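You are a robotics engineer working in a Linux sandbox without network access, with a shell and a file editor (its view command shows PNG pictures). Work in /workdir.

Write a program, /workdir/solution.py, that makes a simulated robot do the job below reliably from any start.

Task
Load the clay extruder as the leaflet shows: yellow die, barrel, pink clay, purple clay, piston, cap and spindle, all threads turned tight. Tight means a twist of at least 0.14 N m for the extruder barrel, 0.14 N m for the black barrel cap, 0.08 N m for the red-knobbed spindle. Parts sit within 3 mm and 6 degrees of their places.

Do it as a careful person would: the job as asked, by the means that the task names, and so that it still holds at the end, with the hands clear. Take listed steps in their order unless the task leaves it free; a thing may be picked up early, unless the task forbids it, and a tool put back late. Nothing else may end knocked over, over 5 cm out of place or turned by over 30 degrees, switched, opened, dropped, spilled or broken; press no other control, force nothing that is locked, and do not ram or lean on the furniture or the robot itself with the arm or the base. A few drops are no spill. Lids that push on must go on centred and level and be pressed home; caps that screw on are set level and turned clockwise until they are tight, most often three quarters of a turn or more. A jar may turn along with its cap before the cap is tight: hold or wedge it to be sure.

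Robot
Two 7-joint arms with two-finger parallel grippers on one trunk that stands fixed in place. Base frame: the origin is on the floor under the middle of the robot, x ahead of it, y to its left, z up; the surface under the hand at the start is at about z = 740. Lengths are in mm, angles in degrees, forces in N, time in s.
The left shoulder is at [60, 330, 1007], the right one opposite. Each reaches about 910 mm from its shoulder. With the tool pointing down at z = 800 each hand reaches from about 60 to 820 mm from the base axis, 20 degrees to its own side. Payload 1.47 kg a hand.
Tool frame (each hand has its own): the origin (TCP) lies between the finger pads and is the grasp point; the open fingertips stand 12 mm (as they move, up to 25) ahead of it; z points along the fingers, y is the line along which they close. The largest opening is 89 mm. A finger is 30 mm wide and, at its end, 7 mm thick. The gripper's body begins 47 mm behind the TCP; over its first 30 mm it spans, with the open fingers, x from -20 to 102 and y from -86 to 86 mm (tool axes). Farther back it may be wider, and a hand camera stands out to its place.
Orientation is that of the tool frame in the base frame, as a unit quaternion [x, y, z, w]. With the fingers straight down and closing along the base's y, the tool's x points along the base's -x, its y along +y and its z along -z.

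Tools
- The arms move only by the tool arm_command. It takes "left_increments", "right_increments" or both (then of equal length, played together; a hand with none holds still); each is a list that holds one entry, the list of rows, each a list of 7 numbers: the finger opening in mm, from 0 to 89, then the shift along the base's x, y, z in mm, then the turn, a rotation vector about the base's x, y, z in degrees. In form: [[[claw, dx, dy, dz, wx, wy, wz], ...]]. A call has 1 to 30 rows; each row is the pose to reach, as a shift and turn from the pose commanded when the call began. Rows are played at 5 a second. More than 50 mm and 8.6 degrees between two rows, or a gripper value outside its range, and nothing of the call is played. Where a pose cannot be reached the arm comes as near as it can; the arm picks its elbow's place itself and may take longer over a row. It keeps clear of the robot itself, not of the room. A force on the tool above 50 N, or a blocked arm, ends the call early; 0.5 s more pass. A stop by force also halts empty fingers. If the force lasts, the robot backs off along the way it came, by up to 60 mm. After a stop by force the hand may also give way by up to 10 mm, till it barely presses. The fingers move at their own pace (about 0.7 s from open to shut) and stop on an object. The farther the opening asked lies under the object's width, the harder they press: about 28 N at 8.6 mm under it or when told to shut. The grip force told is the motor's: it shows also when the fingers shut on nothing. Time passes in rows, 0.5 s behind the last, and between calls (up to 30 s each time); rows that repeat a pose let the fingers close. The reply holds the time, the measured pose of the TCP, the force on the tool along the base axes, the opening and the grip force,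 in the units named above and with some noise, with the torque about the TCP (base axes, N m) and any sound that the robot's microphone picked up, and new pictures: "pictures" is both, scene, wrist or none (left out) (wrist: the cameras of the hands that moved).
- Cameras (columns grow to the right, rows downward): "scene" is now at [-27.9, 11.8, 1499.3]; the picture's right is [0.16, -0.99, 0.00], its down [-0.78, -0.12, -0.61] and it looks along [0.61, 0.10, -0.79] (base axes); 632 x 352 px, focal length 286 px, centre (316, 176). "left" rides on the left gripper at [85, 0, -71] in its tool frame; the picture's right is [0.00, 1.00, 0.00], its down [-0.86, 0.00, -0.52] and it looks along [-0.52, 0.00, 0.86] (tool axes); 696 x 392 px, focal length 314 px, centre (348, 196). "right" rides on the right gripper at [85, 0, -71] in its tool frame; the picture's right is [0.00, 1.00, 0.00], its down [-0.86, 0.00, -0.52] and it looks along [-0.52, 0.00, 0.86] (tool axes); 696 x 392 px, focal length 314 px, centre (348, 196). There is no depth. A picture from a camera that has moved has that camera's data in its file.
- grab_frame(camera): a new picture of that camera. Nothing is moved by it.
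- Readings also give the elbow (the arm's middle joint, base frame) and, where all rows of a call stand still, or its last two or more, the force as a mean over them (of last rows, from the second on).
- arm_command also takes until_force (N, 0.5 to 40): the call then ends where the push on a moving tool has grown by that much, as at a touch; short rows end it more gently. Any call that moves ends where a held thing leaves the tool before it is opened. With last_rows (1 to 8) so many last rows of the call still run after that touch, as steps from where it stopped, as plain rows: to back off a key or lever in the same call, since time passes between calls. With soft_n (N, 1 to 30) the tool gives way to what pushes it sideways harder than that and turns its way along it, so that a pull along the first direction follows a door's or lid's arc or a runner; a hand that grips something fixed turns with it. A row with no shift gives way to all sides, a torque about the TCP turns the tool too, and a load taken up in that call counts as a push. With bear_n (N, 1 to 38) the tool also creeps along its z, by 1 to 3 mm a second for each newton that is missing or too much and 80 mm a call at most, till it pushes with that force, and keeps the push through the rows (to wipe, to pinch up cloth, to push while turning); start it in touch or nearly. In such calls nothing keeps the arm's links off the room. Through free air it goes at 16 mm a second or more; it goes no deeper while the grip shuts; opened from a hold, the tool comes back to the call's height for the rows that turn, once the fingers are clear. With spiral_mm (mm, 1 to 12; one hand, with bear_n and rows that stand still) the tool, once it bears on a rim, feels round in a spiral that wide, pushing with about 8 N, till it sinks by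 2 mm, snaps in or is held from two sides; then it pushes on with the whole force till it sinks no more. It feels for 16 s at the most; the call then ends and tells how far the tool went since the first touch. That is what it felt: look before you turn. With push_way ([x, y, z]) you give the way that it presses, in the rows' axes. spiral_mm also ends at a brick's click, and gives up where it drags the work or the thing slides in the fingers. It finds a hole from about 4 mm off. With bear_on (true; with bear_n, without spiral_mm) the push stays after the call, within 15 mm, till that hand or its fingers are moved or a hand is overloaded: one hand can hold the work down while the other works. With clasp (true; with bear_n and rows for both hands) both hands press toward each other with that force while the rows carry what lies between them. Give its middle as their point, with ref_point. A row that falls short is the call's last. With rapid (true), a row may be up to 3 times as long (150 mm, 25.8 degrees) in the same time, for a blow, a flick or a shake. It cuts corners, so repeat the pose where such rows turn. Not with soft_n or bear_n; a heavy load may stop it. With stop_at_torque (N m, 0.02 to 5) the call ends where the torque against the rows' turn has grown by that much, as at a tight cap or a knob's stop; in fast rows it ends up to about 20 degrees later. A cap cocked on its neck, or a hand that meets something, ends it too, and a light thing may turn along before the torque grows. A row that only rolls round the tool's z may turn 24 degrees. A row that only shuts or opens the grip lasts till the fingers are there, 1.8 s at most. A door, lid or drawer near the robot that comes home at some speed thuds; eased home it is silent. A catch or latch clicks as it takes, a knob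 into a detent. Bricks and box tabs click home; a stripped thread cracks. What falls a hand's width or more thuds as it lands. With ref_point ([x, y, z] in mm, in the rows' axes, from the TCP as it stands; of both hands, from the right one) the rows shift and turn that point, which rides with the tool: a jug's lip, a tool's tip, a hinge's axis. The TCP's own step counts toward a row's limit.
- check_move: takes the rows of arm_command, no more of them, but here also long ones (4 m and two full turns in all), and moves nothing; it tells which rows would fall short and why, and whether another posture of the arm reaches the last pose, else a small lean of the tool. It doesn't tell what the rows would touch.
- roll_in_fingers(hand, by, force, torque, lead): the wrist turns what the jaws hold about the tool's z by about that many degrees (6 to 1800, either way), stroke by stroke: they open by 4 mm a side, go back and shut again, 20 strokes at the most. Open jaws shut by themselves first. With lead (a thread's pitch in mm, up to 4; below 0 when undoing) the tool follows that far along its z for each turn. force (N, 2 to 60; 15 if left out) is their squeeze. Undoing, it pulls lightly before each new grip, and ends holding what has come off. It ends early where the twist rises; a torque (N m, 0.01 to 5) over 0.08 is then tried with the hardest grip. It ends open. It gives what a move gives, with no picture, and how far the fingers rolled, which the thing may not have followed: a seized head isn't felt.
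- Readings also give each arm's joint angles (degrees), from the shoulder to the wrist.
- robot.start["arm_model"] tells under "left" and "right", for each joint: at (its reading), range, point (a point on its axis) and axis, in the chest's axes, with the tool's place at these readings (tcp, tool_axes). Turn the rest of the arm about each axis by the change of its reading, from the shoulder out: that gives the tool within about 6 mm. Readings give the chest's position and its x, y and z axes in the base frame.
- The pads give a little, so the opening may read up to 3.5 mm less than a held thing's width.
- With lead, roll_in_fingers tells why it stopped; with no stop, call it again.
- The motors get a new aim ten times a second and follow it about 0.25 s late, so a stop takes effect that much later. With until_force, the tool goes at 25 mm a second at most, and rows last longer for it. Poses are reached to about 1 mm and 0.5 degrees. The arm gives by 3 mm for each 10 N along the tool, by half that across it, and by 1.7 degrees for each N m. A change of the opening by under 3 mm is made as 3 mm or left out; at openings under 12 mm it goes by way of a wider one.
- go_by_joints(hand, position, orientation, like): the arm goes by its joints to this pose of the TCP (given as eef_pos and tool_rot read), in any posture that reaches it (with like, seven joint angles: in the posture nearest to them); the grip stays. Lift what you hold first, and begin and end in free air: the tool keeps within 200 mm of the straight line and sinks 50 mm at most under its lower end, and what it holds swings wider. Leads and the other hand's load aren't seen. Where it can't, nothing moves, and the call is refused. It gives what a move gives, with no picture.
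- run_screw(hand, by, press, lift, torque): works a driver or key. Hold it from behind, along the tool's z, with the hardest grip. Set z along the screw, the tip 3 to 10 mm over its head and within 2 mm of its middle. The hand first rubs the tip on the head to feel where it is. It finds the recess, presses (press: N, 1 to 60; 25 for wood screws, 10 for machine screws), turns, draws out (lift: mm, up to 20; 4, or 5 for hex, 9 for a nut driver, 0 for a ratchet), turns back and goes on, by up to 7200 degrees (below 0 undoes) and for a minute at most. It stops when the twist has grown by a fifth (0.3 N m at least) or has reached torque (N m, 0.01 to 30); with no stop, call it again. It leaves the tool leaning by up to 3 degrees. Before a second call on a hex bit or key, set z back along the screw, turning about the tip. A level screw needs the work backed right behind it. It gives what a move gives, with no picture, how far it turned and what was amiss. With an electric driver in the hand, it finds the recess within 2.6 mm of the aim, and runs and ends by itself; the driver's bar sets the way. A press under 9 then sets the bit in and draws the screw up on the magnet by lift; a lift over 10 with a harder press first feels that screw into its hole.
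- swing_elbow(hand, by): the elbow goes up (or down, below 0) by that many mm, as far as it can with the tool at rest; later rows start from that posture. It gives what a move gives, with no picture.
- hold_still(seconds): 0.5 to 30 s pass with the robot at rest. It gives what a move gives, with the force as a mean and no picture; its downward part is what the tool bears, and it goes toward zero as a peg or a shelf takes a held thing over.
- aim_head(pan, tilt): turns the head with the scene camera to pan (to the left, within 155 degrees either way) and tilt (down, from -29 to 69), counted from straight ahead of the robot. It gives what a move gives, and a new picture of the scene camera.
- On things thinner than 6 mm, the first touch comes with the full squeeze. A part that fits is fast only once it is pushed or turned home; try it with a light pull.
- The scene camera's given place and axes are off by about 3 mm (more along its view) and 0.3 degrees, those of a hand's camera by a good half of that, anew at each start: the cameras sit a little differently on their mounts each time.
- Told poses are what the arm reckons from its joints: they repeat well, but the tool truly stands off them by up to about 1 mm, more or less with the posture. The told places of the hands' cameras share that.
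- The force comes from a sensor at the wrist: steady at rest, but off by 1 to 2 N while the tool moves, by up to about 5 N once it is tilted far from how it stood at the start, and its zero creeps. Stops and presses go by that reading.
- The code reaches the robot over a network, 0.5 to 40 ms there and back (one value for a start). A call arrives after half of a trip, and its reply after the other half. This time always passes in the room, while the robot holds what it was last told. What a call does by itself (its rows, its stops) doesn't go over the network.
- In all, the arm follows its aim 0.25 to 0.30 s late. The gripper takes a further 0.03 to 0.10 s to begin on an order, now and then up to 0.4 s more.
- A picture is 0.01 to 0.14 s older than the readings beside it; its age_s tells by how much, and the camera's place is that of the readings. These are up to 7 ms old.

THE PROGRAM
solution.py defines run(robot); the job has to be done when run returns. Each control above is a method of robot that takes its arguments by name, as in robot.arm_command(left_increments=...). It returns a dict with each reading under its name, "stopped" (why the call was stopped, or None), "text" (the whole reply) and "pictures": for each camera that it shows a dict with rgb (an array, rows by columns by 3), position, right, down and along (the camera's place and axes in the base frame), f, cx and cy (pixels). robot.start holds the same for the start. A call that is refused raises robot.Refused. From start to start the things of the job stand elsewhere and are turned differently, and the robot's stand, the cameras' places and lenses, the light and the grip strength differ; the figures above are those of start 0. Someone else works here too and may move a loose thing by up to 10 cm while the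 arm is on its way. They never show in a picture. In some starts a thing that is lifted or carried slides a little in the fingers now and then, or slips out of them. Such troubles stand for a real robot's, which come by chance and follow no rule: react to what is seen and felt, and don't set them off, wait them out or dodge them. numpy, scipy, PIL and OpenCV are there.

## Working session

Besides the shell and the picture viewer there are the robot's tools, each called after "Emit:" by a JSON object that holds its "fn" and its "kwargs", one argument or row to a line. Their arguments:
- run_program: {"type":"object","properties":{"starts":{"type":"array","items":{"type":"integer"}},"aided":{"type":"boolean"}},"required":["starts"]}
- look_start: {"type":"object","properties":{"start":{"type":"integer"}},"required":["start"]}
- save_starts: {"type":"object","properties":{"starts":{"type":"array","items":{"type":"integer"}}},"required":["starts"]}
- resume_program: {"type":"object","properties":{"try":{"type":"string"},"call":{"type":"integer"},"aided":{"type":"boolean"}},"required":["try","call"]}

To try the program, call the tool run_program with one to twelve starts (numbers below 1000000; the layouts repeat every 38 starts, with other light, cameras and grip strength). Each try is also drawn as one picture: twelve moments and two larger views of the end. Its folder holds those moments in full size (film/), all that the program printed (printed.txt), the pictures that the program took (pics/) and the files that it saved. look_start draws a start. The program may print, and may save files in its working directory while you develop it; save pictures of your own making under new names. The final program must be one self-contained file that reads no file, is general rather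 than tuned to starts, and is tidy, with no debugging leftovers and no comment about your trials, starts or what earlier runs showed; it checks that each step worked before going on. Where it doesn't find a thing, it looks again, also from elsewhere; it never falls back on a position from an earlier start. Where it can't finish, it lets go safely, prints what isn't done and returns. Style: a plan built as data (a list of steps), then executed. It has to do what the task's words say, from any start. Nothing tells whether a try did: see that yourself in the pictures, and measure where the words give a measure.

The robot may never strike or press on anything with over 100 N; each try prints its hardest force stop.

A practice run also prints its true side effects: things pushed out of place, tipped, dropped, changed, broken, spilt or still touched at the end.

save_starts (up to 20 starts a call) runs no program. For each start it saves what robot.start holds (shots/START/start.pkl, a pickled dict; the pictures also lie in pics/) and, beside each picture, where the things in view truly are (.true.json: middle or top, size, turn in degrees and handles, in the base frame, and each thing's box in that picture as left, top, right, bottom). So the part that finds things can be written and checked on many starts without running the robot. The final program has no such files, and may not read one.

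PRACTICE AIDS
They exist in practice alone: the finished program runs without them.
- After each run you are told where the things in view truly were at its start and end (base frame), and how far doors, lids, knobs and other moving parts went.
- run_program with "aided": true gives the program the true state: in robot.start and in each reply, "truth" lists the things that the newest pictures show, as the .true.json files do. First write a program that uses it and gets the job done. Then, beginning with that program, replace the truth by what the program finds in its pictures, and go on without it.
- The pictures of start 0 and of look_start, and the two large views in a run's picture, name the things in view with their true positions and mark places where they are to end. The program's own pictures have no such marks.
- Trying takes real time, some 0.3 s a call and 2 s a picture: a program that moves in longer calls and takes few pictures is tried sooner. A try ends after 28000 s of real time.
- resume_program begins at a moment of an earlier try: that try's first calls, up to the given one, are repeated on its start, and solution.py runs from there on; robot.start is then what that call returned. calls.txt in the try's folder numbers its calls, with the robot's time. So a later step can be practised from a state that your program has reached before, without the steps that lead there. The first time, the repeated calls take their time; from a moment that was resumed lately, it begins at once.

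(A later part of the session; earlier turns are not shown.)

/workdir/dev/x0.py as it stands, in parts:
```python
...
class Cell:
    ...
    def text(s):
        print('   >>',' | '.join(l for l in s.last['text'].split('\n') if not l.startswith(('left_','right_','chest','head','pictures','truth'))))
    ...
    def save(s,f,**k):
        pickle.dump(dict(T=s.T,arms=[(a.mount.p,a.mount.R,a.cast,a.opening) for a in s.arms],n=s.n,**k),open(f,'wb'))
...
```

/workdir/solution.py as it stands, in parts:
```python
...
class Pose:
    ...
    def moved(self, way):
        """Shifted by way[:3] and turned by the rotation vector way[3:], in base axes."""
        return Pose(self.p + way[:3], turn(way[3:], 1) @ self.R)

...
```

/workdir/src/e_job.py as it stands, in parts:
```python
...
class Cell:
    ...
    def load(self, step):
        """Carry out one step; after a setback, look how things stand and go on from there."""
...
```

Emit:
{"fn": "resume_program", "kwargs": {
  "try": "043_start232",
  "call": 144,
  "aided": true
}}

```text
start 232: the program ran to its end; ended at 612 s after 101 calls; force stops 0; side effects: none; picture: runs/044_start232/film.png
truly, at the start (base frame, mm): yellow hair die middle [593.0, 227.0, 754.0], turned 39.0 degrees; pink clay slug middle [473.0, 94.0, 760.0], turned 75.0 degrees; purple clay slug middle [530.0, -154.0, 760.0], turned 60.0 degrees; brass piston middle [423.0, 207.0, 750.0], turned 88.0 degrees; extruder barrel middle [722.0, 151.0, 768.0], turned 58.0 degrees; black barrel cap middle [462.0, 152.0, 758.0], turned -117.0 degrees; red-knobbed spindle middle [640.0, -209.0, 756.0], turned -59.0 degrees; extruder stand middle [581.0, 100.0, 783.0], turned -90.0 degrees; green rope die middle [640.0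, 255.0, 754.0], turned -90.0 degrees; brown work board middle [595.0, 100.0, 759.0], turned -90.0 degrees; red ribbon die middle [695.0, 285.0, 754.0], turned -90.0 degrees
truly, at the end (base frame, mm): pink clay slug middle [473.0, 94.0, 760.0], turned 75.0 degrees; extruder barrel middle [575.0, 100.0, 847.0], turned 41.0 degrees; black barrel cap middle [462.0, 152.0, 758.0], turned -117.0 degrees; red-knobbed spindle middle [640.0, -209.0, 756.0], turned -59.0 degrees; green rope die middle [640.0, 255.0, 754.0], turned -90.0 degrees; clay doughnut middle [540.0, 680.0, 749.0], turned 90.0 degrees; red ribbon die middle [695.0, 285.0, 754.0], turned -90.0 degrees
Giving up: dev stop. Not done: barrel, pink clay, purple clay, piston, cap, spindle.
```

```bash
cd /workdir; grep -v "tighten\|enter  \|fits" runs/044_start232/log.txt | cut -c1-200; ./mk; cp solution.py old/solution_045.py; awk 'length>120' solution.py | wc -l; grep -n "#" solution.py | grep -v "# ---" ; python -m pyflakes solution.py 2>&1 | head
```

```text
[126 317s cpu1] ==== STEP 1 barrel
[154 372s cpu37] survey {'barrel': '0.63', 'pink clay': '0.86', 'purple clay': '0.84', 'piston': '0.89', 'cap': '0.88', 'spindle': '0.74', 'green die': '0.74', 'red die': '0.00'} stand [576.4  99.7 81
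[164 418s cpu40] locate barrel [666.8 109.4 791.7] t51.0 q0.66 true ([667.0, 110.0, 791.0], 51) lost []
[164 418s cpu42] grasp True left c44 lean21 pit30 w29 o16 h[ 0.   0.  13.8]
[168 427s cpu42]    stand-off q0.71 [0.1 0.  0. ]
[171 434s cpu42] picked barrel w 28.8 23.6 hold [-0.2  0.2 13.5] [-28.5  -0.2 -49.7]
[182 457s cpu45] watch [576.1  99.2 876.8] t0.6 true ([576.0, 100.0, 876.0], 0) hold [-0.4 -0.3 13.4] [-28.9  -0.3 -49.5] stand [574.3 101.9 817. ] ([581.0, 100.0, 783.0], 0)
[186 464s cpu45]       enter 3.3 [571.7 107.6 866.4] F [-1.2  0.   2.8] M [0.04, 0.02, -0.01] w 28.8 
[186 464s cpu45] enter True [ 0.7 -0.6  2. ]
[198 487s cpu46] inspect 7.233309322658329 [575.4 100.5 854.2] t0.1 true ([575.0, 100.0, 853.0], 0) stand [575.7 100.1 817. ]
[209 570s cpu47]    roll ['fingers rolled: 900.0', 'strokes: 7']
[210 582s cpu47]    roll ['fingers rolled: 1.0', 'strokes: 2', 'stopped: the twist at the wrist rose to the torque asked for']
[223 605s cpu48] inspect 1.2233996787306296 [575.5 100.4 848.2] t0.1 true ([575.0, 100.0, 847.0], 0) stand [577.5 100.4 817. ]
1590 solution.py
0
244:# Log red/green and log blue/green of each material, counted from those of the work top.
729:# Ways to leave a pose and to come to one: how far back along the tool, whether up to the height
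730:# of the higher end, and how much higher.
1040:            if np.linalg.norm(up.p - self.pose.p) > 6:  # a nearly stretched arm falls short on a straight line
1113:    swing: float = 0.0      # how far the tool must be able to turn clockwise there
1262:    entry: float            # where it is let go
1263:    seat: float             # where it ends
1264:    finish: str = ""        # the method of Cell that takes it from the one to the other
1265:    squeeze: float = OPEN   # how far under the part's width the fingers are told to close
1266:    push: float = 0.0       # the most force to enter it with, if it is a push fit
1267:    swing: float = 0.0      # the turn that starts its thread before it is let go
1268:    lead: float = 0.0       # the pitch of its thread
1269:    twist: float = 0.0      # what counts as tight
1283:# The rounds of a survey: how far round the board it searches, the poorest fit that is worth a closer look,
1284:# and where each hand looks, as x and y to its own side.
1318:    # Looking
1382:        per_degree = 0.01 if step.push else 0.005  # a push fit leaves little room for a tilt
1393:    # Fetching
1424:        if quality < 0.2 and self.setbacks % 3 < 2:  # the view may just be poor: every third attempt goes by touch
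1448:    # Putting in
1496:    # Finishing
1539:    # Running the plan
python3.13: No module named pyflakes
```

Emit:
{"fn": "run_program", "kwargs": {
  "starts": [1013,1014,1015,1016,1017,1018,1019,1020,1021,1022,1023,1024],
  "aided": false
}}

```text
start 1013: the program ran to its end; ended at 1393 s after 535 calls; force stops 0; side effects: none; picture: runs/045_start1013/film.png
truly, at the start (base frame, mm): yellow hair die middle [642.0, 162.0, 754.0], turned 136.0 degrees; pink clay slug middle [477.0, -145.0, 760.0], turned 34.0 degrees; purple clay slug middle [485.0, -15.0, 760.0], turned -46.0 degrees; brass piston middle [516.0, -156.0, 757.0], turned -102.0 degrees; extruder barrel middle [754.0, -59.0, 763.0], turned -31.0 degrees; black barrel cap middle [473.0, 212.0, 758.0], turned 27.0 degrees; red-knobbed spindle middle [658.0, -229.0, 760.0], turned -165.0 degrees; extruder stand middle [581.0, 50.0, 783.0], turned -90.0 degrees; brown work board middle [595.0, 50.0, 759.0], turned -90.0 degrees; green rope die middle [640.0, 205.0, 754.0], turned -90.0 degrees; red ribbon die middle [695.0, 235.0, 754.0], turned -90.0 degrees
truly, at the end (base frame, mm): extruder barrel middle [575.0, 50.0, 847.0], turned 164.0 degrees; black barrel cap middle [575.0, 50.0, 888.0], turned 140.0 degrees; red-knobbed spindle middle [575.0, 50.0, 920.0], turned 85.0 degrees; clay doughnut middle [540.0, 630.0, 749.0], turned 90.0 degrees; green rope die middle [640.0, 205.0, 754.0], turned -90.0 degrees; charm tin middle [550.0, 720.0, 750.0], turned -100.0 degrees
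Loaded: yellow die.
Loaded: barrel.
Loaded: pink clay.
Loaded: purple clay.
Setback: the fingers did not close on the piston.
Loaded: piston.
Loaded: cap.
Loaded: spindle.

start 1014: the program ran to its end; ended at 1166 s after 490 calls; force stops 0; side effects: none; picture: runs/045_start1014/film.png
truly, at the start (base frame, mm): yellow hair die middle [728.0, 131.0, 754.0], turned -56.0 degrees; pink clay slug middle [543.0, 300.0, 760.0], turned 61.0 degrees; purple clay slug middle [523.0, 11.0, 760.0], turned 64.0 degrees; brass piston middle [469.0, 127.0, 748.0], turned -131.0 degrees; extruder barrel middle [671.0, 48.0, 768.0], turned -130.0 degrees; black barrel cap middle [523.0, 245.0, 758.0], turned 114.0 degrees; red-knobbed spindle middle [768.0, -136.0, 758.0], turned -113.0 degrees; extruder stand middle [631.0, 150.0, 783.0], turned -90.0 degrees; brown work board middle [645.0, 150.0, 759.0], turned -90.0 degrees; green rope die middle [690.0, 305.0, 754.0], turned -90.0 degrees
truly, at the end (base frame, mm): extruder barrel middle [625.0, 150.0, 847.0], turned 127.0 degrees; black barrel cap middle [625.0, 150.0, 888.0], turned 46.0 degrees; red-knobbed spindle middle [625.0, 150.0, 920.0], turned 117.0 degrees; green rope die middle [690.0, 305.0, 754.0], turned -90.0 degrees
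Loaded: yellow die.
Loaded: barrel.
Loaded: pink clay.
Loaded: purple clay.
Loaded: piston.
Loaded: cap.
Loaded: spindle.

start 1015: the program ran to its end; ended at 1189 s after 463 calls; force stops 0; side effects: none; picture: runs/045_start1015/film.png
truly, at the start (base frame, mm): yellow hair die middle [736.0, -7.0, 754.0], turned 103.0 degrees; pink clay slug middle [467.0, 208.0, 760.0], turned 75.0 degrees; purple clay slug middle [488.0, 33.0, 760.0], turned 86.0 degrees; brass piston middle [528.0, -177.0, 757.0], turned -88.0 degrees; extruder barrel middle [692.0, 231.0, 768.0], turned -141.0 degrees; black barrel cap middle [489.0, 373.0, 758.0], turned -70.0 degrees; red-knobbed spindle middle [653.0, -213.0, 756.0], turned -69.0 degrees; extruder stand middle [581.0, 100.0, 783.0], turned -90.0 degrees; brown work board middle [595.0, 100.0, 759.0], turned -90.0 degrees; green rope die middle [640.0, 255.0, 754.0], turned -90.0 degrees; red ribbon die middle [695.0, 285.0, 754.0], turned -90.0 degrees
truly, at the end (base frame, mm): extruder barrel middle [575.0, 100.0, 847.0], turned 121.0 degrees; black barrel cap middle [575.0, 100.0, 888.0], turned 159.0 degrees; red-knobbed spindle middle [575.0, 100.0, 920.0], turned 58.0 degrees; green rope die middle [640.0, 255.0, 754.0], turned -90.0 degrees; clay doughnut middle [540.0, 680.0, 749.0], turned 90.0 degrees; red ribbon die middle [695.0, 285.0, 754.0], turned -90.0 degrees
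Loaded: yellow die.
Loaded: barrel.
Loaded: pink clay.
Loaded: purple clay.
Loaded: piston.
Loaded: cap.
Loaded: spindle.

start 1016: the program ran to its end; ended at 1209 s after 480 calls; force stops 0; side effects: none; picture: runs/045_start1016/film.png
truly, at the start (base frame, mm): yellow hair die middle [734.0, 237.0, 754.0], turned 0.0 degrees; pink clay slug middle [461.0, 147.0, 749.0], turned -87.0 degrees; purple clay slug middle [468.0, -66.0, 751.0], turned -39.0 degrees; brass piston middle [532.0, 98.0, 757.0], turned 167.0 degrees; extruder barrel middle [777.0, 61.0, 768.0], turned -19.0 degrees; black barrel cap middle [522.0, 313.0, 758.0], turned 130.0 degrees; red-knobbed spindle middle [627.0, -265.0, 751.0], turned 59.0 degrees; extruder stand middle [631.0, 100.0, 783.0], turned -90.0 degrees; brown work board middle [645.0, 100.0, 759.0], turned -90.0 degrees; green rope die middle [690.0, 255.0, 754.0], turned -90.0 degrees; red ribbon die middle [745.0, 285.0, 754.0], turned -90.0 degrees
truly, at the end (base frame, mm): extruder barrel middle [625.0, 100.0, 847.0], turned 50.0 degrees; black barrel cap middle [625.0, 100.0, 888.0], turned -115.0 degrees; red-knobbed spindle middle [625.0, 100.0, 920.0], turned 5.0 degrees; clay doughnut middle [590.0, 680.0, 749.0], turned 90.0 degrees; green rope die middle [690.0, 255.0, 754.0], turned -90.0 degrees
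Loaded: yellow die.
Loaded: barrel.
Loaded: pink clay.
Loaded: purple clay.
Loaded: piston.
Loaded: cap.
Loaded: spindle.

start 1017: the program ran to its end; ended at 1328 s after 526 calls; force stops 0; side effects: none; picture: runs/045_start1017/film.png
truly, at the start (base frame, mm): yellow hair die middle [741.0, 176.0, 754.0], turned -179.0 degrees; pink clay slug middle [470.0, 158.0, 760.0], turned 51.0 degrees; purple clay slug middle [449.0, -98.0, 760.0], turned 28.0 degrees; brass piston middle [453.0, -145.0, 757.0], turned -2.0 degrees; extruder barrel middle [648.0, -69.0, 768.0], turned -99.0 degrees; black barrel cap middle [541.0, 263.0, 758.0], turned -141.0 degrees; red-knobbed spindle middle [683.0, -237.0, 751.0], turned -60.0 degrees; extruder stand middle [581.0, 100.0, 783.0], turned -90.0 degrees; brown work board middle [595.0, 100.0, 759.0], turned -90.0 degrees
truly, at the end (base frame, mm): extruder barrel middle [575.0, 101.0, 847.0], turned -146.0 degrees; black barrel cap middle [575.0, 101.0, 888.0], turned -169.0 degrees; red-knobbed spindle middle [575.0, 101.0, 920.0], turned -32.0 degrees; clay doughnut middle [540.0, 680.0, 749.0], turned 90.0 degrees; red ribbon die middle [695.0, 285.0, 754.0], turned -90.0 degrees
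Loaded: yellow die.
Loaded: barrel.
Setback: the pink clay is no longer where it was.
Loaded: pink clay.
Loaded: purple clay.
Loaded: piston.
Loaded: cap.
Loaded: spindle.

start 1018: the program ran to its end; ended at 1361 s after 561 calls; force stops 0; side effects: none; picture: runs/045_start1018/film.png
truly, at the start (base frame, mm): yellow hair die middle [595.0, 258.0, 754.0], turned 149.0 degrees; pink clay slug middle [419.0, 170.0, 749.0], turned 81.0 degrees; purple clay slug middle [497.0, 70.0, 760.0], turned 110.0 degrees; brass piston middle [419.0, 25.0, 748.0], turned -79.0 degrees; extruder barrel middle [687.0, 80.0, 768.0], turned 118.0 degrees; black barrel cap middle [552.0, 376.0, 758.0], turned -56.0 degrees; red-knobbed spindle middle [672.0, -237.0, 751.0], turned -40.0 degrees; extruder stand middle [581.0, 100.0, 783.0], turned -90.0 degrees; brown work board middle [595.0, 100.0, 759.0], turned -90.0 degrees; green rope die middle [640.0, 255.0, 754.0], turned -90.0 degrees; red ribbon die middle [695.0, 285.0, 754.0], turned -90.0 degrees
truly, at the end (base frame, mm): extruder barrel middle [574.0, 100.0, 847.0], turned 168.0 degrees; black barrel cap middle [574.0, 100.0, 888.0], turned -146.0 degrees; red-knobbed spindle middle [574.0, 100.0, 920.0], turned 49.0 degrees; green rope die middle [640.0, 255.0, 754.0], turned -90.0 degrees; clay doughnut middle [540.0, 680.0, 749.0], turned 90.0 degrees; red ribbon die middle [695.0, 285.0, 754.0], turned -90.0 degrees
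Loaded: yellow die.
Loaded: barrel.
Loaded: pink clay.
Loaded: purple clay.
Setback: the piston slipped out of the fingers.
Setback: the fingers did not close on the piston.
Loaded: piston.
Loaded: cap.
Loaded: spindle.

start 1019: the program ran to its end; ended at 1302 s after 524 calls; force stops 0; side effects: none; picture: runs/045_start1019/film.png
truly, at the start (base frame, mm): yellow hair die middle [715.0, 34.0, 754.0], turned -93.0 degrees; pink clay slug middle [530.0, -139.0, 760.0], turned 142.0 degrees; purple clay slug middle [575.0, -208.0, 760.0], turned -74.0 degrees; brass piston middle [524.0, -288.0, 757.0], turned -116.0 degrees; extruder barrel middle [728.0, -222.0, 768.0], turned -20.0 degrees; black barrel cap middle [521.0, 195.0, 758.0], turned -157.0 degrees; red-knobbed spindle middle [699.0, -322.0, 760.0], turned 166.0 degrees; extruder stand middle [631.0, -50.0, 783.0], turned -90.0 degrees; green rope die middle [690.0, 105.0, 754.0], turned -90.0 degrees; brown work board middle [645.0, -50.0, 759.0], turned -90.0 degrees; red ribbon die middle [745.0, 135.0, 754.0], turned -90.0 degrees
truly, at the end (base frame, mm): extruder barrel middle [625.0, -50.0, 847.0], turned 172.0 degrees; black barrel cap middle [625.0, -50.0, 888.0], turned 39.0 degrees; red-knobbed spindle middle [625.0, -50.0, 920.0], turned 13.0 degrees; clay doughnut middle [590.0, 530.0, 749.0], turned 90.0 degrees; charm tin middle [600.0, 620.0, 750.0], turned -100.0 degrees
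Setback: the yellow die does not sit right.
Loaded: yellow die.
Loaded: barrel.
Loaded: pink clay.
Loaded: purple clay.
Loaded: piston.
Loaded: cap.
Loaded: spindle.

start 1020: the program ran to its end; ended at 1222 s after 486 calls; force stops 0; side effects: none; picture: runs/045_start1020/film.png
truly, at the start (base frame, mm): yellow hair die middle [734.0, 195.0, 754.0], turned -9.0 degrees; pink clay slug middle [475.0, 216.0, 751.0], turned -42.0 degrees; purple clay slug middle [473.0, 32.0, 751.0], turned 10.0 degrees; brass piston middle [575.0, -205.0, 757.0], turned -83.0 degrees; extruder barrel middle [772.0, -5.0, 768.0], turned -148.0 degrees; black barrel cap middle [552.0, -78.0, 758.0], turned -163.0 degrees; red-knobbed spindle middle [628.0, -178.0, 760.0], turned 175.0 degrees; green rope die middle [690.0, 205.0, 754.0], turned -90.0 degrees; extruder stand middle [631.0, 50.0, 783.0], turned -90.0 degrees; red ribbon die middle [745.0, 235.0, 754.0], turned -90.0 degrees; brown work board middle [645.0, 50.0, 759.0], turned -90.0 degrees
truly, at the end (base frame, mm): extruder barrel middle [625.0, 50.0, 847.0], turned 170.0 degrees; black barrel cap middle [625.0, 50.0, 888.0], turned -54.0 degrees; red-knobbed spindle middle [625.0, 50.0, 920.0], turned 25.0 degrees; clay doughnut middle [590.0, 630.0, 749.0], turned 90.0 degrees
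Loaded: yellow die.
Loaded: barrel.
Loaded: pink clay.
Loaded: purple clay.
Loaded: piston.
Loaded: cap.
Loaded: spindle.

start 1021: the program ran to its end; ended at 1237 s after 487 calls; force stops 0; side effects: none; picture: runs/045_start1021/film.png
truly, at the start (base frame, mm): yellow hair die middle [739.0, 50.0, 754.0], turned 2.0 degrees; pink clay slug middle [495.0, -138.0, 760.0], turned -168.0 degrees; purple clay slug middle [432.0, 70.0, 749.0], turned 90.0 degrees; brass piston middle [418.0, -46.0, 748.0], turned 127.0 degrees; extruder barrel middle [618.0, -62.0, 768.0], turned -114.0 degrees; black barrel cap middle [440.0, 187.0, 757.0], turned 99.0 degrees; red-knobbed spindle middle [605.0, -281.0, 751.0], turned -39.0 degrees; extruder stand middle [581.0, 50.0, 783.0], turned -90.0 degrees; green rope die middle [640.0, 205.0, 754.0], turned -90.0 degrees; brown work board middle [595.0, 50.0, 759.0], turned -90.0 degrees; red ribbon die middle [695.0, 235.0, 754.0], turned -90.0 degrees
truly, at the end (base frame, mm): extruder barrel middle [575.0, 50.0, 847.0], turned -154.0 degrees; black barrel cap middle [575.0, 50.0, 888.0], turned -129.0 degrees; red-knobbed spindle middle [575.0, 50.0, 920.0], turned 97.0 degrees; clay doughnut middle [540.0, 630.0, 749.0], turned 90.0 degrees; green rope die middle [640.0, 205.0, 754.0], turned -90.0 degrees; charm tin middle [550.0, 720.0, 750.0], turned -100.0 degrees
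Loaded: yellow die.
Loaded: barrel.
Loaded: pink clay.
Setback: the purple clay is no longer where it was.
Loaded: purple clay.
Loaded: piston.
Loaded: cap.
Loaded: spindle.

start 1022: the program ran to its end; ended at 1209 s after 472 calls; force stops 0; side effects: none; picture: runs/045_start1022/film.png
truly, at the start (base frame, mm): yellow hair die middle [585.0, 192.0, 754.0], turned 138.0 degrees; pink clay slug middle [454.0, -119.0, 760.0], turned 179.0 degrees; purple clay slug middle [416.0, -86.0, 749.0], turned 100.0 degrees; brass piston middle [553.0, -248.0, 757.0], turned -152.0 degrees; extruder barrel middle [682.0, 29.0, 768.0], turned 176.0 degrees; black barrel cap middle [458.0, 17.0, 758.0], turned -81.0 degrees; red-knobbed spindle middle [614.0, -264.0, 756.0], turned -66.0 degrees; green rope die middle [640.0, 205.0, 754.0], turned -90.0 degrees; extruder stand middle [581.0, 50.0, 783.0], turned -90.0 degrees; brown work board middle [595.0, 50.0, 759.0], turned -90.0 degrees; red ribbon die middle [695.0, 235.0, 754.0], turned -90.0 degrees
truly, at the end (base frame, mm): extruder barrel middle [575.0, 50.0, 847.0], turned 120.0 degrees; black barrel cap middle [575.0, 50.0, 888.0], turned -115.0 degrees; red-knobbed spindle middle [575.0, 50.0, 920.0], turned 70.0 degrees; clay doughnut middle [540.0, 630.0, 749.0], turned 90.0 degrees; green rope die middle [640.0, 205.0, 754.0], turned -90.0 degrees; charm tin middle [550.0, 720.0, 750.0], turned -100.0 degrees
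Loaded: yellow die.
Loaded: barrel.
Loaded: pink clay.
Loaded: purple clay.
Loaded: piston.
Loaded: cap.
Loaded: spindle.

start 1023: the program ran to its end; ended at 1251 s after 498 calls; force stops 0; side effects: none; picture: runs/045_start1023/film.png
truly, at the start (base frame, mm): yellow hair die middle [584.0, 117.0, 754.0], turned 112.0 degrees; pink clay slug middle [447.0, 69.0, 760.0], turned -2.0 degrees; purple clay slug middle [455.0, -222.0, 760.0], turned -76.0 degrees; brass piston middle [510.0, -104.0, 757.0], turned 83.0 degrees; extruder barrel middle [609.0, -116.0, 768.0], turned 147.0 degrees; black barrel cap middle [432.0, 156.0, 755.0], turned 38.0 degrees; red-knobbed spindle middle [614.0, -265.0, 760.0], turned -166.0 degrees; extruder stand middle [581.0, 0.0, 783.0], turned -90.0 degrees; brown work board middle [595.0, 0.0, 759.0], turned -90.0 degrees; green rope die middle [640.0, 155.0, 754.0], turned -90.0 degrees
truly, at the end (base frame, mm): extruder barrel middle [575.0, 0.0, 847.0], turned 177.0 degrees; black barrel cap middle [575.0, 0.0, 888.0], turned 178.0 degrees; red-knobbed spindle middle [575.0, 0.0, 920.0], turned 117.0 degrees; clay doughnut middle [540.0, 580.0, 749.0], turned 90.0 degrees; charm tin middle [550.0, 670.0, 750.0], turned -100.0 degrees
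Loaded: yellow die.
Loaded: barrel.
Loaded: pink clay.
Loaded: purple clay.
Loaded: piston.
Loaded: cap.
Loaded: spindle.

start 1024: the program ran to its end; ended at 1305 s after 531 calls; force stops 0; side effects: none; picture: runs/045_start1024/film.png
truly, at the start (base frame, mm): yellow hair die middle [726.0, 119.0, 754.0], turned 160.0 degrees; pink clay slug middle [472.0, 337.0, 751.0], turned 164.0 degrees; purple clay slug middle [509.0, -122.0, 760.0], turned -114.0 degrees; brass piston middle [475.0, -76.0, 750.0], turned 88.0 degrees; extruder barrel middle [624.0, -74.0, 768.0], turned -130.0 degrees; black barrel cap middle [559.0, 388.0, 758.0], turned -15.0 degrees; red-knobbed spindle middle [746.0, -136.0, 760.0], turned -48.0 degrees; extruder stand middle [631.0, 150.0, 783.0], turned -90.0 degrees; brown work board middle [645.0, 150.0, 759.0], turned -90.0 degrees; green rope die middle [690.0, 305.0, 754.0], turned -90.0 degrees
truly, at the end (base frame, mm): extruder barrel middle [624.0, 150.0, 847.0], turned 129.0 degrees; black barrel cap middle [624.0, 150.0, 888.0], turned -180.0 degrees; red-knobbed spindle middle [624.0, 150.0, 920.0], turned 74.0 degrees; green rope die middle [690.0, 305.0, 754.0], turned -90.0 degrees
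Loaded: yellow die.
Loaded: barrel.
Loaded: pink clay.
Loaded: purple clay.
Loaded: piston.
Loaded: cap.
Loaded: spindle.
```

```bash
cd /workdir
cmp solution.py old/solution_045.py && echo same; python - <<'E'
from PIL import Image
import glob
print(Image.open('runs/045_start1013/film.png').size, sorted(glob.glob('runs/045_start1013/film/*')))
E
cat runs/045_start1019/printed.txt | head -20
```

```text
same
(1280, 1000) ['runs/045_start1013/film/00_0s.png', 'runs/045_start1013/film/01_35s.png', 'runs/045_start1013/film/02_71s.png', 'runs/045_start1013/film/03_151s.png', 'runs/045_start1013/film/04_196s.png', 'runs/045_start1013/film/05_274s.png', 'runs/045_start1013/film/06_390s.png', 'runs/045_start1013/film/07_557s.png', 'runs/045_start1013/film/08_694s.png', 'runs/045_start1013/film/09_974s.png', 'runs/045_start1013/film/10_1188s.png', 'runs/045_start1013/film/11_1393s.png']
Setback: the yellow die does not sit right.
Loaded: yellow die.
Loaded: barrel.
Loaded: pink clay.
Loaded: purple clay.
Loaded: piston.
Loaded: cap.
Loaded: spindle.
```

View /workdir/runs/045_start1019/film.png

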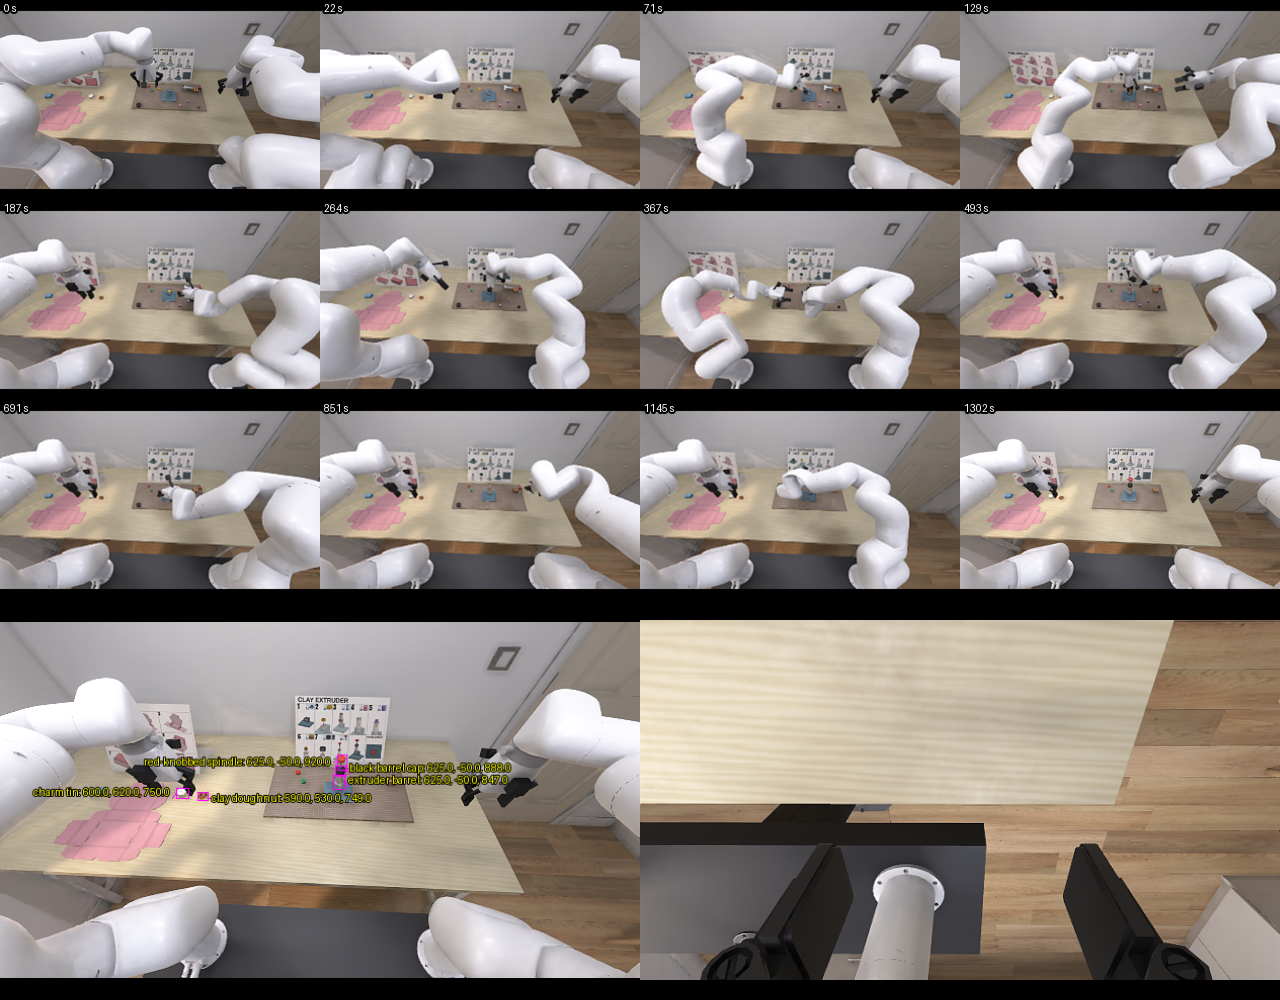

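```bash
cd /workdir; ls runs/045_start1019/pics | grep png | head -30 | tr '\n' ' '; cat > dev/h1.py <<'E'
# crops of a plain run's own pictures round a point: python dev/h1.py run x y z half first last
import sys,json,glob,numpy as np
from PIL import Image,ImageDraw
run=sys.argv[1]; P=np.array(sys.argv[2:5],float); half=float(sys.argv[5]); a,b=map(int,sys.argv[6:8])
ims=[]
for f in sorted(glob.glob(f'/workdir/runs/{run}/pics/*.png')):
    n=int(f.split('/')[-1][:3])
    if not a<=n<=b or 'scene' in f: continue
    j=json.load(open(f[:-4]+'.json')); d=P-np.array(j['position']); z=d@j['along']
    if z<20: continue
    u=j['cx']+j['f']*(d@j['right'])/z; v=j['cy']+j['f']*(d@j['down'])/z; h=half*j['f']/z
    if not(0<u<696 and 0<v<392): continue
    im=Image.open(f).convert('RGB').resize((250,250),Image.BICUBIC,box=None) if 0 else Image.open(f).convert('RGB').crop((u-h,v-h,u+h,v+h)).resize((250,250),Image.BICUBIC)
    ImageDraw.Draw(im).text((2,2),f.split('/')[-1][:-4],fill=(255,255,0)); ims.append(im)
M=Image.new('RGB',(1500,250*((len(ims)+5)//6)))
for k,i in enumerate(ims): M.paste(i,(k%6*250,k//6*250))
M.save('/workdir/v/a.png')
E
cat runs/045_start1019/pics/005_*.json | head -c 600; python dev/h1.py 045_start1019 625 -50 822 32 8 22
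```

```text
000_left.png 000_right.png 000_scene.png 009_left.png 017_left.png 027_right.png 034_right.png 045_left.png 047_left.png 052_left.png 069_right.png 071_right.png 097_right.png 099_right.png 106_right.png 108_right.png 115_right.png 129_left.png 131_left.png 148_right.png 150_right.png 155_right.png 157_right.png 162_right.png 177_left.png 179_left.png 196_right.png 198_right.png 223_right.png 225_right.png cat: 'runs/045_start1019/pics/005_*.json': No such file or directory
```

View /workdir/v/a.png

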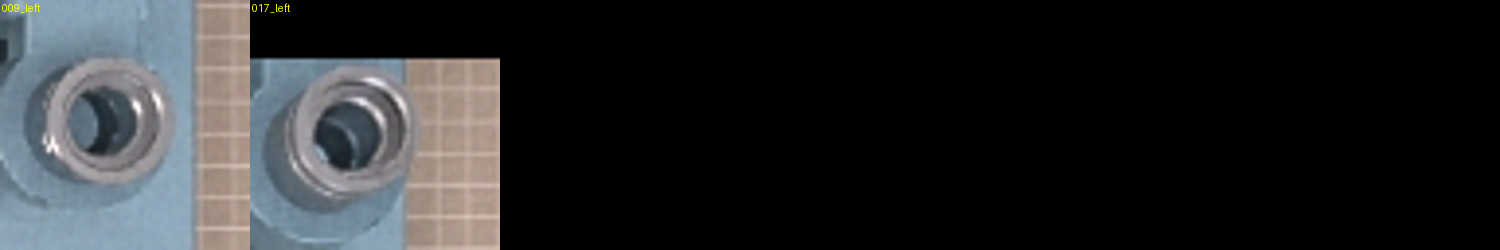

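Emit:
{"fn": "run_program", "kwargs": {
  "starts": [1025,1026,1027,1028,1029,1030,1031,1032,1033,1034,1035,1036],
  "aided": false
}}

```text
start 1025: the program ran to its end; ended at 1228 s after 492 calls; force stops 0; side effects: none; picture: runs/046_start1025/film.png
truly, at the start (base frame, mm): yellow hair die middle [575.0, 216.0, 754.0], turned 58.0 degrees; pink clay slug middle [527.0, 6.0, 760.0], turned 91.0 degrees; purple clay slug middle [498.0, 168.0, 760.0], turned -104.0 degrees; brass piston middle [462.0, -154.0, 757.0], turned -100.0 degrees; extruder barrel middle [715.0, -67.0, 768.0], turned 112.0 degrees; black barrel cap middle [467.0, 286.0, 758.0], turned 116.0 degrees; red-knobbed spindle middle [627.0, -169.0, 760.0], turned -37.0 degrees; green rope die middle [640.0, 255.0, 754.0], turned -90.0 degrees; extruder stand middle [581.0, 100.0, 783.0], turned -90.0 degrees; brown work board middle [595.0, 100.0, 759.0], turned -90.0 degrees; red ribbon die middle [695.0, 285.0, 754.0], turned -90.0 degrees
truly, at the end (base frame, mm): extruder barrel middle [575.0, 99.0, 847.0], turned -174.0 degrees; black barrel cap middle [575.0, 99.0, 888.0], turned -117.0 degrees; red-knobbed spindle middle [575.0, 99.0, 920.0], turned 38.0 degrees; green rope die middle [640.0, 255.0, 754.0], turned -90.0 degrees; clay doughnut middle [540.0, 680.0, 749.0], turned 90.0 degrees; red ribbon die middle [695.0, 285.0, 754.0], turned -90.0 degrees
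Loaded: yellow die.
Loaded: barrel.
Setback: the pink clay is no longer where it was.
Loaded: pink clay.
Loaded: purple clay.
Loaded: piston.
Loaded: cap.
Loaded: spindle.

start 1026: the program ran to its end; ended at 1281 s after 517 calls; force stops 0; side effects: none; picture: runs/046_start1026/film.png
truly, at the start (base frame, mm): yellow hair die middle [697.0, 182.0, 754.0], turned 118.0 degrees; pink clay slug middle [479.0, 169.0, 760.0], turned -135.0 degrees; purple clay slug middle [418.0, 139.0, 751.0], turned -155.0 degrees; brass piston middle [487.0, -95.0, 757.0], turned 167.0 degrees; extruder barrel middle [755.0, 132.0, 765.0], turned 45.0 degrees; black barrel cap middle [471.0, 106.0, 758.0], turned 99.0 degrees; red-knobbed spindle middle [742.0, -125.0, 755.0], turned 160.0 degrees; green rope die middle [640.0, 255.0, 754.0], turned -90.0 degrees; red ribbon die middle [695.0, 285.0, 754.0], turned -90.0 degrees; extruder stand middle [581.0, 100.0, 783.0], turned -90.0 degrees; brown work board middle [595.0, 100.0, 759.0], turned -90.0 degrees; clay doughnut middle [540.0, 680.0, 749.0], turned 90.0 degrees; extruder leaflet middle [885.0, 100.0, 873.0], turned -90.0 degrees
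truly, at the end (base frame, mm): extruder barrel middle [574.0, 100.0, 847.0], turned -4.0 degrees; black barrel cap middle [574.0, 100.0, 888.0], turned -121.0 degrees; red-knobbed spindle middle [574.0, 100.0, 920.0], turned 115.0 degrees; green rope die middle [640.0, 255.0, 754.0], turned -90.0 degrees; clay doughnut middle [540.0, 680.0, 749.0], turned 90.0 degrees; red ribbon die middle [695.0, 285.0, 754.0], turned -90.0 degrees
Loaded: yellow die.
Loaded: barrel.
Loaded: pink clay.
Loaded: purple clay.
Loaded: piston.
Loaded: cap.
Loaded: spindle.

start 1027: the program ran to its end; ended at 1293 s after 508 calls; force stops 0; side effects: none; picture: runs/046_start1027/film.png
truly, at the start (base frame, mm): yellow hair die middle [736.0, 251.0, 754.0], turned 10.0 degrees; pink clay slug middle [528.0, 335.0, 760.0], turned 30.0 degrees; purple clay slug middle [457.0, 79.0, 760.0], turned 6.0 degrees; brass piston middle [460.0, 130.0, 757.0], turned -75.0 degrees; extruder barrel middle [700.0, 157.0, 768.0], turned -57.0 degrees; black barrel cap middle [504.0, 387.0, 758.0], turned 4.0 degrees; red-knobbed spindle middle [708.0, -154.0, 760.0], turned 15.0 degrees; extruder stand middle [581.0, 100.0, 783.0], turned -90.0 degrees; brown work board middle [595.0, 100.0, 759.0], turned -90.0 degrees; green rope die middle [640.0, 255.0, 754.0], turned -90.0 degrees
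truly, at the end (base frame, mm): extruder barrel middle [575.0, 100.0, 847.0], turned 100.0 degrees; black barrel cap middle [575.0, 100.0, 888.0], turned 8.0 degrees; red-knobbed spindle middle [575.0, 100.0, 920.0], turned 5.0 degrees; green rope die middle [640.0, 255.0, 754.0], turned -90.0 degrees; clay doughnut middle [540.0, 680.0, 749.0], turned 90.0 degrees; red ribbon die middle [695.0, 285.0, 754.0], turned -90.0 degrees
Loaded: yellow die.
Loaded: barrel.
Loaded: pink clay.
Loaded: purple clay.
Setback: the piston is no longer where it was.
Loaded: piston.
Loaded: cap.
Loaded: spindle.

start 1028: the program ran to its end; ended at 1305 s after 517 calls; force stops 0; side effects: none; picture: runs/046_start1028/film.png
truly, at the start (base frame, mm): yellow hair die middle [689.0, 210.0, 754.0], turned -117.0 degrees; pink clay slug middle [588.0, 389.0, 760.0], turned 57.0 degrees; purple clay slug middle [471.0, 7.0, 751.0], turned 68.0 degrees; brass piston middle [592.0, -66.0, 757.0], turned -130.0 degrees; extruder barrel middle [775.0, -5.0, 768.0], turned 100.0 degrees; black barrel cap middle [518.0, 329.0, 758.0], turned 131.0 degrees; red-knobbed spindle middle [659.0, -200.0, 755.0], turned 77.0 degrees; clay doughnut middle [590.0, 680.0, 749.0], turned 90.0 degrees
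truly, at the end (base frame, mm): extruder barrel middle [625.0, 101.0, 847.0], turned 139.0 degrees; black barrel cap middle [625.0, 101.0, 888.0], turned -87.0 degrees; red-knobbed spindle middle [625.0, 101.0, 920.0], turned 49.0 degrees; clay doughnut middle [590.0, 680.0, 749.0], turned 90.0 degrees; green rope die middle [690.0, 255.0, 754.0], turned -90.0 degrees
Loaded: yellow die.
Loaded: barrel.
Loaded: pink clay.
Loaded: purple clay.
Loaded: piston.
Loaded: cap.
Loaded: spindle.

start 1029: the program ran to its end; ended at 1500 s after 619 calls; force stops 0; side effects: none; picture: runs/046_start1029/film.png
truly, at the start (base frame, mm): yellow hair die middle [658.0, 209.0, 754.0], turned -21.0 degrees; pink clay slug middle [466.0, 19.0, 760.0], turned -4.0 degrees; purple clay slug middle [459.0, 120.0, 760.0], turned -61.0 degrees; brass piston middle [449.0, -79.0, 757.0], turned 128.0 degrees; extruder barrel middle [697.0, 9.0, 768.0], turned 11.0 degrees; black barrel cap middle [534.0, 383.0, 758.0], turned 124.0 degrees; red-knobbed spindle middle [712.0, -170.0, 760.0], turned -87.0 degrees; extruder stand middle [581.0, 100.0, 783.0], turned -90.0 degrees; green rope die middle [640.0, 255.0, 754.0], turned -90.0 degrees; brown work board middle [595.0, 100.0, 759.0], turned -90.0 degrees; red ribbon die middle [695.0, 285.0, 754.0], turned -90.0 degrees
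truly, at the end (base frame, mm): extruder barrel middle [575.0, 100.0, 847.0], turned 170.0 degrees; black barrel cap middle [575.0, 100.0, 888.0], turned -157.0 degrees; red-knobbed spindle middle [575.0, 100.0, 920.0], turned 114.0 degrees; clay doughnut middle [540.0, 680.0, 749.0], turned 90.0 degrees; red ribbon die middle [695.0, 285.0, 754.0], turned -90.0 degrees
Setback: the yellow die slipped out of the fingers.
Loaded: yellow die.
Loaded: barrel.
Loaded: pink clay.
Loaded: purple clay.
Loaded: piston.
Loaded: cap.
Loaded: spindle.

start 1030: the program ran to its end; ended at 1323 s after 534 calls; force stops 0; side effects: none; picture: runs/046_start1030/film.png
truly, at the start (base frame, mm): yellow hair die middle [593.0, 227.0, 754.0], turned 39.0 degrees; pink clay slug middle [473.0, 94.0, 760.0], turned 75.0 degrees; purple clay slug middle [530.0, -154.0, 760.0], turned 60.0 degrees; brass piston middle [423.0, 207.0, 750.0], turned 88.0 degrees; extruder barrel middle [722.0, 151.0, 768.0], turned 58.0 degrees; black barrel cap middle [462.0, 152.0, 758.0], turned -117.0 degrees; red-knobbed spindle middle [640.0, -209.0, 756.0], turned -59.0 degrees; extruder stand middle [581.0, 100.0, 783.0], turned -90.0 degrees; brown work board middle [595.0, 100.0, 759.0], turned -90.0 degrees; green rope die middle [640.0, 255.0, 754.0], turned -90.0 degrees; red ribbon die middle [695.0, 285.0, 754.0], turned -90.0 degrees
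truly, at the end (base frame, mm): extruder barrel middle [575.0, 100.0, 847.0], turned 128.0 degrees; black barrel cap middle [575.0, 100.0, 888.0], turned 105.0 degrees; red-knobbed spindle middle [575.0, 100.0, 920.0], turned 82.0 degrees; green rope die middle [640.0, 255.0, 754.0], turned -90.0 degrees; clay doughnut middle [540.0, 680.0, 749.0], turned 90.0 degrees; red ribbon die middle [695.0, 285.0, 754.0], turned -90.0 degrees
Loaded: yellow die.
Loaded: barrel.
Loaded: pink clay.
Loaded: purple clay.
Loaded: piston.
Loaded: cap.
Setback: the fingers met something on the way to the spindle.
Setback: the fingers met something on the way to the spindle.
Setback: the fingers met something on the way to the spindle.
Loaded: spindle.

start 1031: the program ran to its end; ended at 1240 s after 486 calls; force stops 0; side effects: none; picture: runs/046_start1031/film.png
truly, at the start (base frame, mm): yellow hair die middle [751.0, 111.0, 751.0], turned 44.0 degrees; pink clay slug middle [479.0, -189.0, 760.0], turned 126.0 degrees; purple clay slug middle [450.0, -132.0, 760.0], turned 29.0 degrees; brass piston middle [458.0, -42.0, 757.0], turned 4.0 degrees; extruder barrel middle [727.0, -279.0, 768.0], turned -37.0 degrees; black barrel cap middle [469.0, 10.0, 758.0], turned 21.0 degrees; red-knobbed spindle middle [580.0, -294.0, 760.0], turned 62.0 degrees; green rope die middle [640.0, 105.0, 754.0], turned -90.0 degrees; extruder stand middle [581.0, -50.0, 783.0], turned -90.0 degrees; brown work board middle [595.0, -50.0, 759.0], turned -90.0 degrees; red ribbon die middle [695.0, 135.0, 754.0], turned -90.0 degrees
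truly, at the end (base frame, mm): extruder barrel middle [575.0, -49.0, 847.0], turned 176.0 degrees; black barrel cap middle [575.0, -49.0, 888.0], turned -98.0 degrees; red-knobbed spindle middle [575.0, -49.0, 920.0], turned -13.0 degrees; clay doughnut middle [540.0, 530.0, 749.0], turned 90.0 degrees; charm tin middle [550.0, 620.0, 750.0], turned -100.0 degrees
Setback: the yellow die is no longer where it was.
Loaded: yellow die.
Loaded: barrel.
Loaded: pink clay.
Loaded: purple clay.
Loaded: piston.
Setback: the cap is stuck.
Loaded: cap.
Loaded: spindle.

start 1032: the program ran to its end; ended at 1216 s after 483 calls; force stops 0; side effects: none; picture: runs/046_start1032/film.png
truly, at the start (base frame, mm): yellow hair die middle [726.0, 112.0, 754.0], turned -174.0 degrees; pink clay slug middle [499.0, -78.0, 760.0], turned -83.0 degrees; purple clay slug middle [488.0, 93.0, 760.0], turned -124.0 degrees; brass piston middle [429.0, -112.0, 750.0], turned -90.0 degrees; extruder barrel middle [720.0, -147.0, 768.0], turned 93.0 degrees; black barrel cap middle [446.0, 144.0, 758.0], turned -57.0 degrees; red-knobbed spindle middle [653.0, -294.0, 751.0], turned 10.0 degrees; extruder stand middle [581.0, 50.0, 783.0], turned -90.0 degrees; brown work board middle [595.0, 50.0, 759.0], turned -90.0 degrees; green rope die middle [640.0, 205.0, 754.0], turned -90.0 degrees; red ribbon die middle [695.0, 235.0, 754.0], turned -90.0 degrees
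truly, at the end (base frame, mm): extruder barrel middle [574.0, 49.0, 847.0], turned -176.0 degrees; black barrel cap middle [574.0, 49.0, 888.0], turned 89.0 degrees; red-knobbed spindle middle [574.0, 49.0, 920.0], turned -46.0 degrees; clay doughnut middle [540.0, 630.0, 749.0], turned 90.0 degrees; green rope die middle [640.0, 205.0, 754.0], turned -90.0 degrees; charm tin middle [550.0, 720.0, 750.0], turned -100.0 degrees
Loaded: yellow die.
Loaded: barrel.
Loaded: pink clay.
Loaded: purple clay.
Loaded: piston.
Loaded: cap.
Loaded: spindle.

start 1033: the program ran to its end; ended at 1189 s after 461 calls; force stops 0; side effects: none; picture: runs/046_start1033/film.png
truly, at the start (base frame, mm): yellow hair die middle [720.0, 30.0, 754.0], turned -8.0 degrees; pink clay slug middle [501.0, -188.0, 760.0], turned -116.0 degrees; purple clay slug middle [503.0, -95.0, 760.0], turned -94.0 degrees; brass piston middle [455.0, -209.0, 757.0], turned 60.0 degrees; extruder barrel middle [694.0, -137.0, 768.0], turned 2.0 degrees; black barrel cap middle [429.0, -136.0, 754.0], turned -178.0 degrees; red-knobbed spindle middle [604.0, -344.0, 760.0], turned -72.0 degrees; extruder stand middle [581.0, -100.0, 783.0], turned -90.0 degrees; green rope die middle [640.0, 55.0, 754.0], turned -90.0 degrees; brown work board middle [595.0, -100.0, 759.0], turned -90.0 degrees
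truly, at the end (base frame, mm): extruder barrel middle [576.0, -100.0, 847.0], turned -75.0 degrees; black barrel cap middle [576.0, -100.0, 888.0], turned 56.0 degrees; red-knobbed spindle middle [576.0, -100.0, 920.0], turned 103.0 degrees; clay doughnut middle [540.0, 480.0, 749.0], turned 90.0 degrees; charm tin middle [550.0, 570.0, 750.0], turned -100.0 degrees
Loaded: yellow die.
Loaded: barrel.
Loaded: pink clay.
Loaded: purple clay.
Loaded: piston.
Loaded: cap.
Loaded: spindle.

start 1034: the program ran to its end; ended at 1238 s after 484 calls; force stops 0; side effects: none; picture: runs/046_start1034/film.png
truly, at the start (base frame, mm): yellow hair die middle [734.0, 175.0, 754.0], turned -18.0 degrees; pink clay slug middle [471.0, 18.0, 760.0], turned 150.0 degrees; purple clay slug middle [480.0, -107.0, 760.0], turned 88.0 degrees; brass piston middle [494.0, -191.0, 757.0], turned -38.0 degrees; extruder barrel middle [686.0, -92.0, 768.0], turned 60.0 degrees; black barrel cap middle [466.0, 140.0, 758.0], turned 154.0 degrees; red-knobbed spindle middle [577.0, -244.0, 757.0], turned -67.0 degrees; extruder stand middle [581.0, 50.0, 783.0], turned -90.0 degrees; brown work board middle [595.0, 50.0, 759.0], turned -90.0 degrees; green rope die middle [640.0, 205.0, 754.0], turned -90.0 degrees; red ribbon die middle [695.0, 235.0, 754.0], turned -90.0 degrees
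truly, at the end (base frame, mm): extruder barrel middle [575.0, 49.0, 847.0], turned -176.0 degrees; black barrel cap middle [575.0, 49.0, 888.0], turned -71.0 degrees; red-knobbed spindle middle [575.0, 49.0, 920.0], turned 64.0 degrees; clay doughnut middle [540.0, 630.0, 749.0], turned 90.0 degrees; green rope die middle [640.0, 205.0, 754.0], turned -90.0 degrees; charm tin middle [550.0, 720.0, 750.0], turned -100.0 degrees
Loaded: yellow die.
Loaded: barrel.
Loaded: pink clay.
Loaded: purple clay.
Loaded: piston.
Loaded: cap.
Loaded: spindle.

start 1035: the program ran to its end; ended at 1222 s after 480 calls; force stops 0; side effects: none; picture: runs/046_start1035/film.png
truly, at the start (base frame, mm): yellow hair die middle [750.0, 131.0, 752.0], turned -87.0 degrees; pink clay slug middle [462.0, 35.0, 760.0], turned 83.0 degrees; purple clay slug middle [420.0, -129.0, 751.0], turned 51.0 degrees; brass piston middle [424.0, -174.0, 748.0], turned 165.0 degrees; extruder barrel middle [711.0, -94.0, 768.0], turned -92.0 degrees; black barrel cap middle [454.0, 88.0, 758.0], turned 40.0 degrees; red-knobbed spindle middle [609.0, -379.0, 751.0], turned -49.0 degrees; extruder stand middle [581.0, -50.0, 783.0], turned -90.0 degrees; brown work board middle [595.0, -50.0, 759.0], turned -90.0 degrees; green rope die middle [640.0, 105.0, 754.0], turned -90.0 degrees
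truly, at the end (base frame, mm): extruder barrel middle [575.0, -51.0, 847.0], turned 178.0 degrees; black barrel cap middle [575.0, -51.0, 888.0], turned 15.0 degrees; red-knobbed spindle middle [575.0, -51.0, 920.0], turned -28.0 degrees; clay doughnut middle [540.0, 530.0, 749.0], turned 90.0 degrees; charm tin middle [550.0, 620.0, 750.0], turned -100.0 degrees
Loaded: yellow die.
Loaded: barrel.
Loaded: pink clay.
Loaded: purple clay.
Loaded: piston.
Loaded: cap.
Loaded: spindle.

start 1036: the program ran to its end; ended at 1248 s after 478 calls; force stops 0; side effects: none; picture: runs/046_start1036/film.png
truly, at the start (base frame, mm): yellow hair die middle [744.0, 144.0, 754.0], turned -158.0 degrees; pink clay slug middle [463.0, -150.0, 760.0], turned -137.0 degrees; purple clay slug middle [456.0, 41.0, 760.0], turned -38.0 degrees; brass piston middle [502.0, 161.0, 757.0], turned -143.0 degrees; extruder barrel middle [616.0, -140.0, 768.0], turned 36.0 degrees; black barrel cap middle [430.0, 201.0, 754.0], turned 82.0 degrees; red-knobbed spindle middle [610.0, -206.0, 760.0], turned -60.0 degrees; extruder stand middle [581.0, 50.0, 783.0], turned -90.0 degrees; brown work board middle [595.0, 50.0, 759.0], turned -90.0 degrees; green rope die middle [640.0, 205.0, 754.0], turned -90.0 degrees
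truly, at the end (base frame, mm): extruder barrel middle [576.0, 50.0, 847.0], turned -66.0 degrees; black barrel cap middle [576.0, 50.0, 888.0], turned -149.0 degrees; red-knobbed spindle middle [576.0, 50.0, 920.0], turned 38.0 degrees; clay doughnut middle [540.0, 630.0, 749.0], turned 90.0 degrees; green rope die middle [640.0, 205.0, 754.0], turned -90.0 degrees; charm tin middle [550.0, 720.0, 750.0], turned -100.0 degrees
Loaded: yellow die.
Loaded: barrel.
Loaded: pink clay.
Loaded: purple clay.
Loaded: piston.
Loaded: cap.
Loaded: spindle.
```

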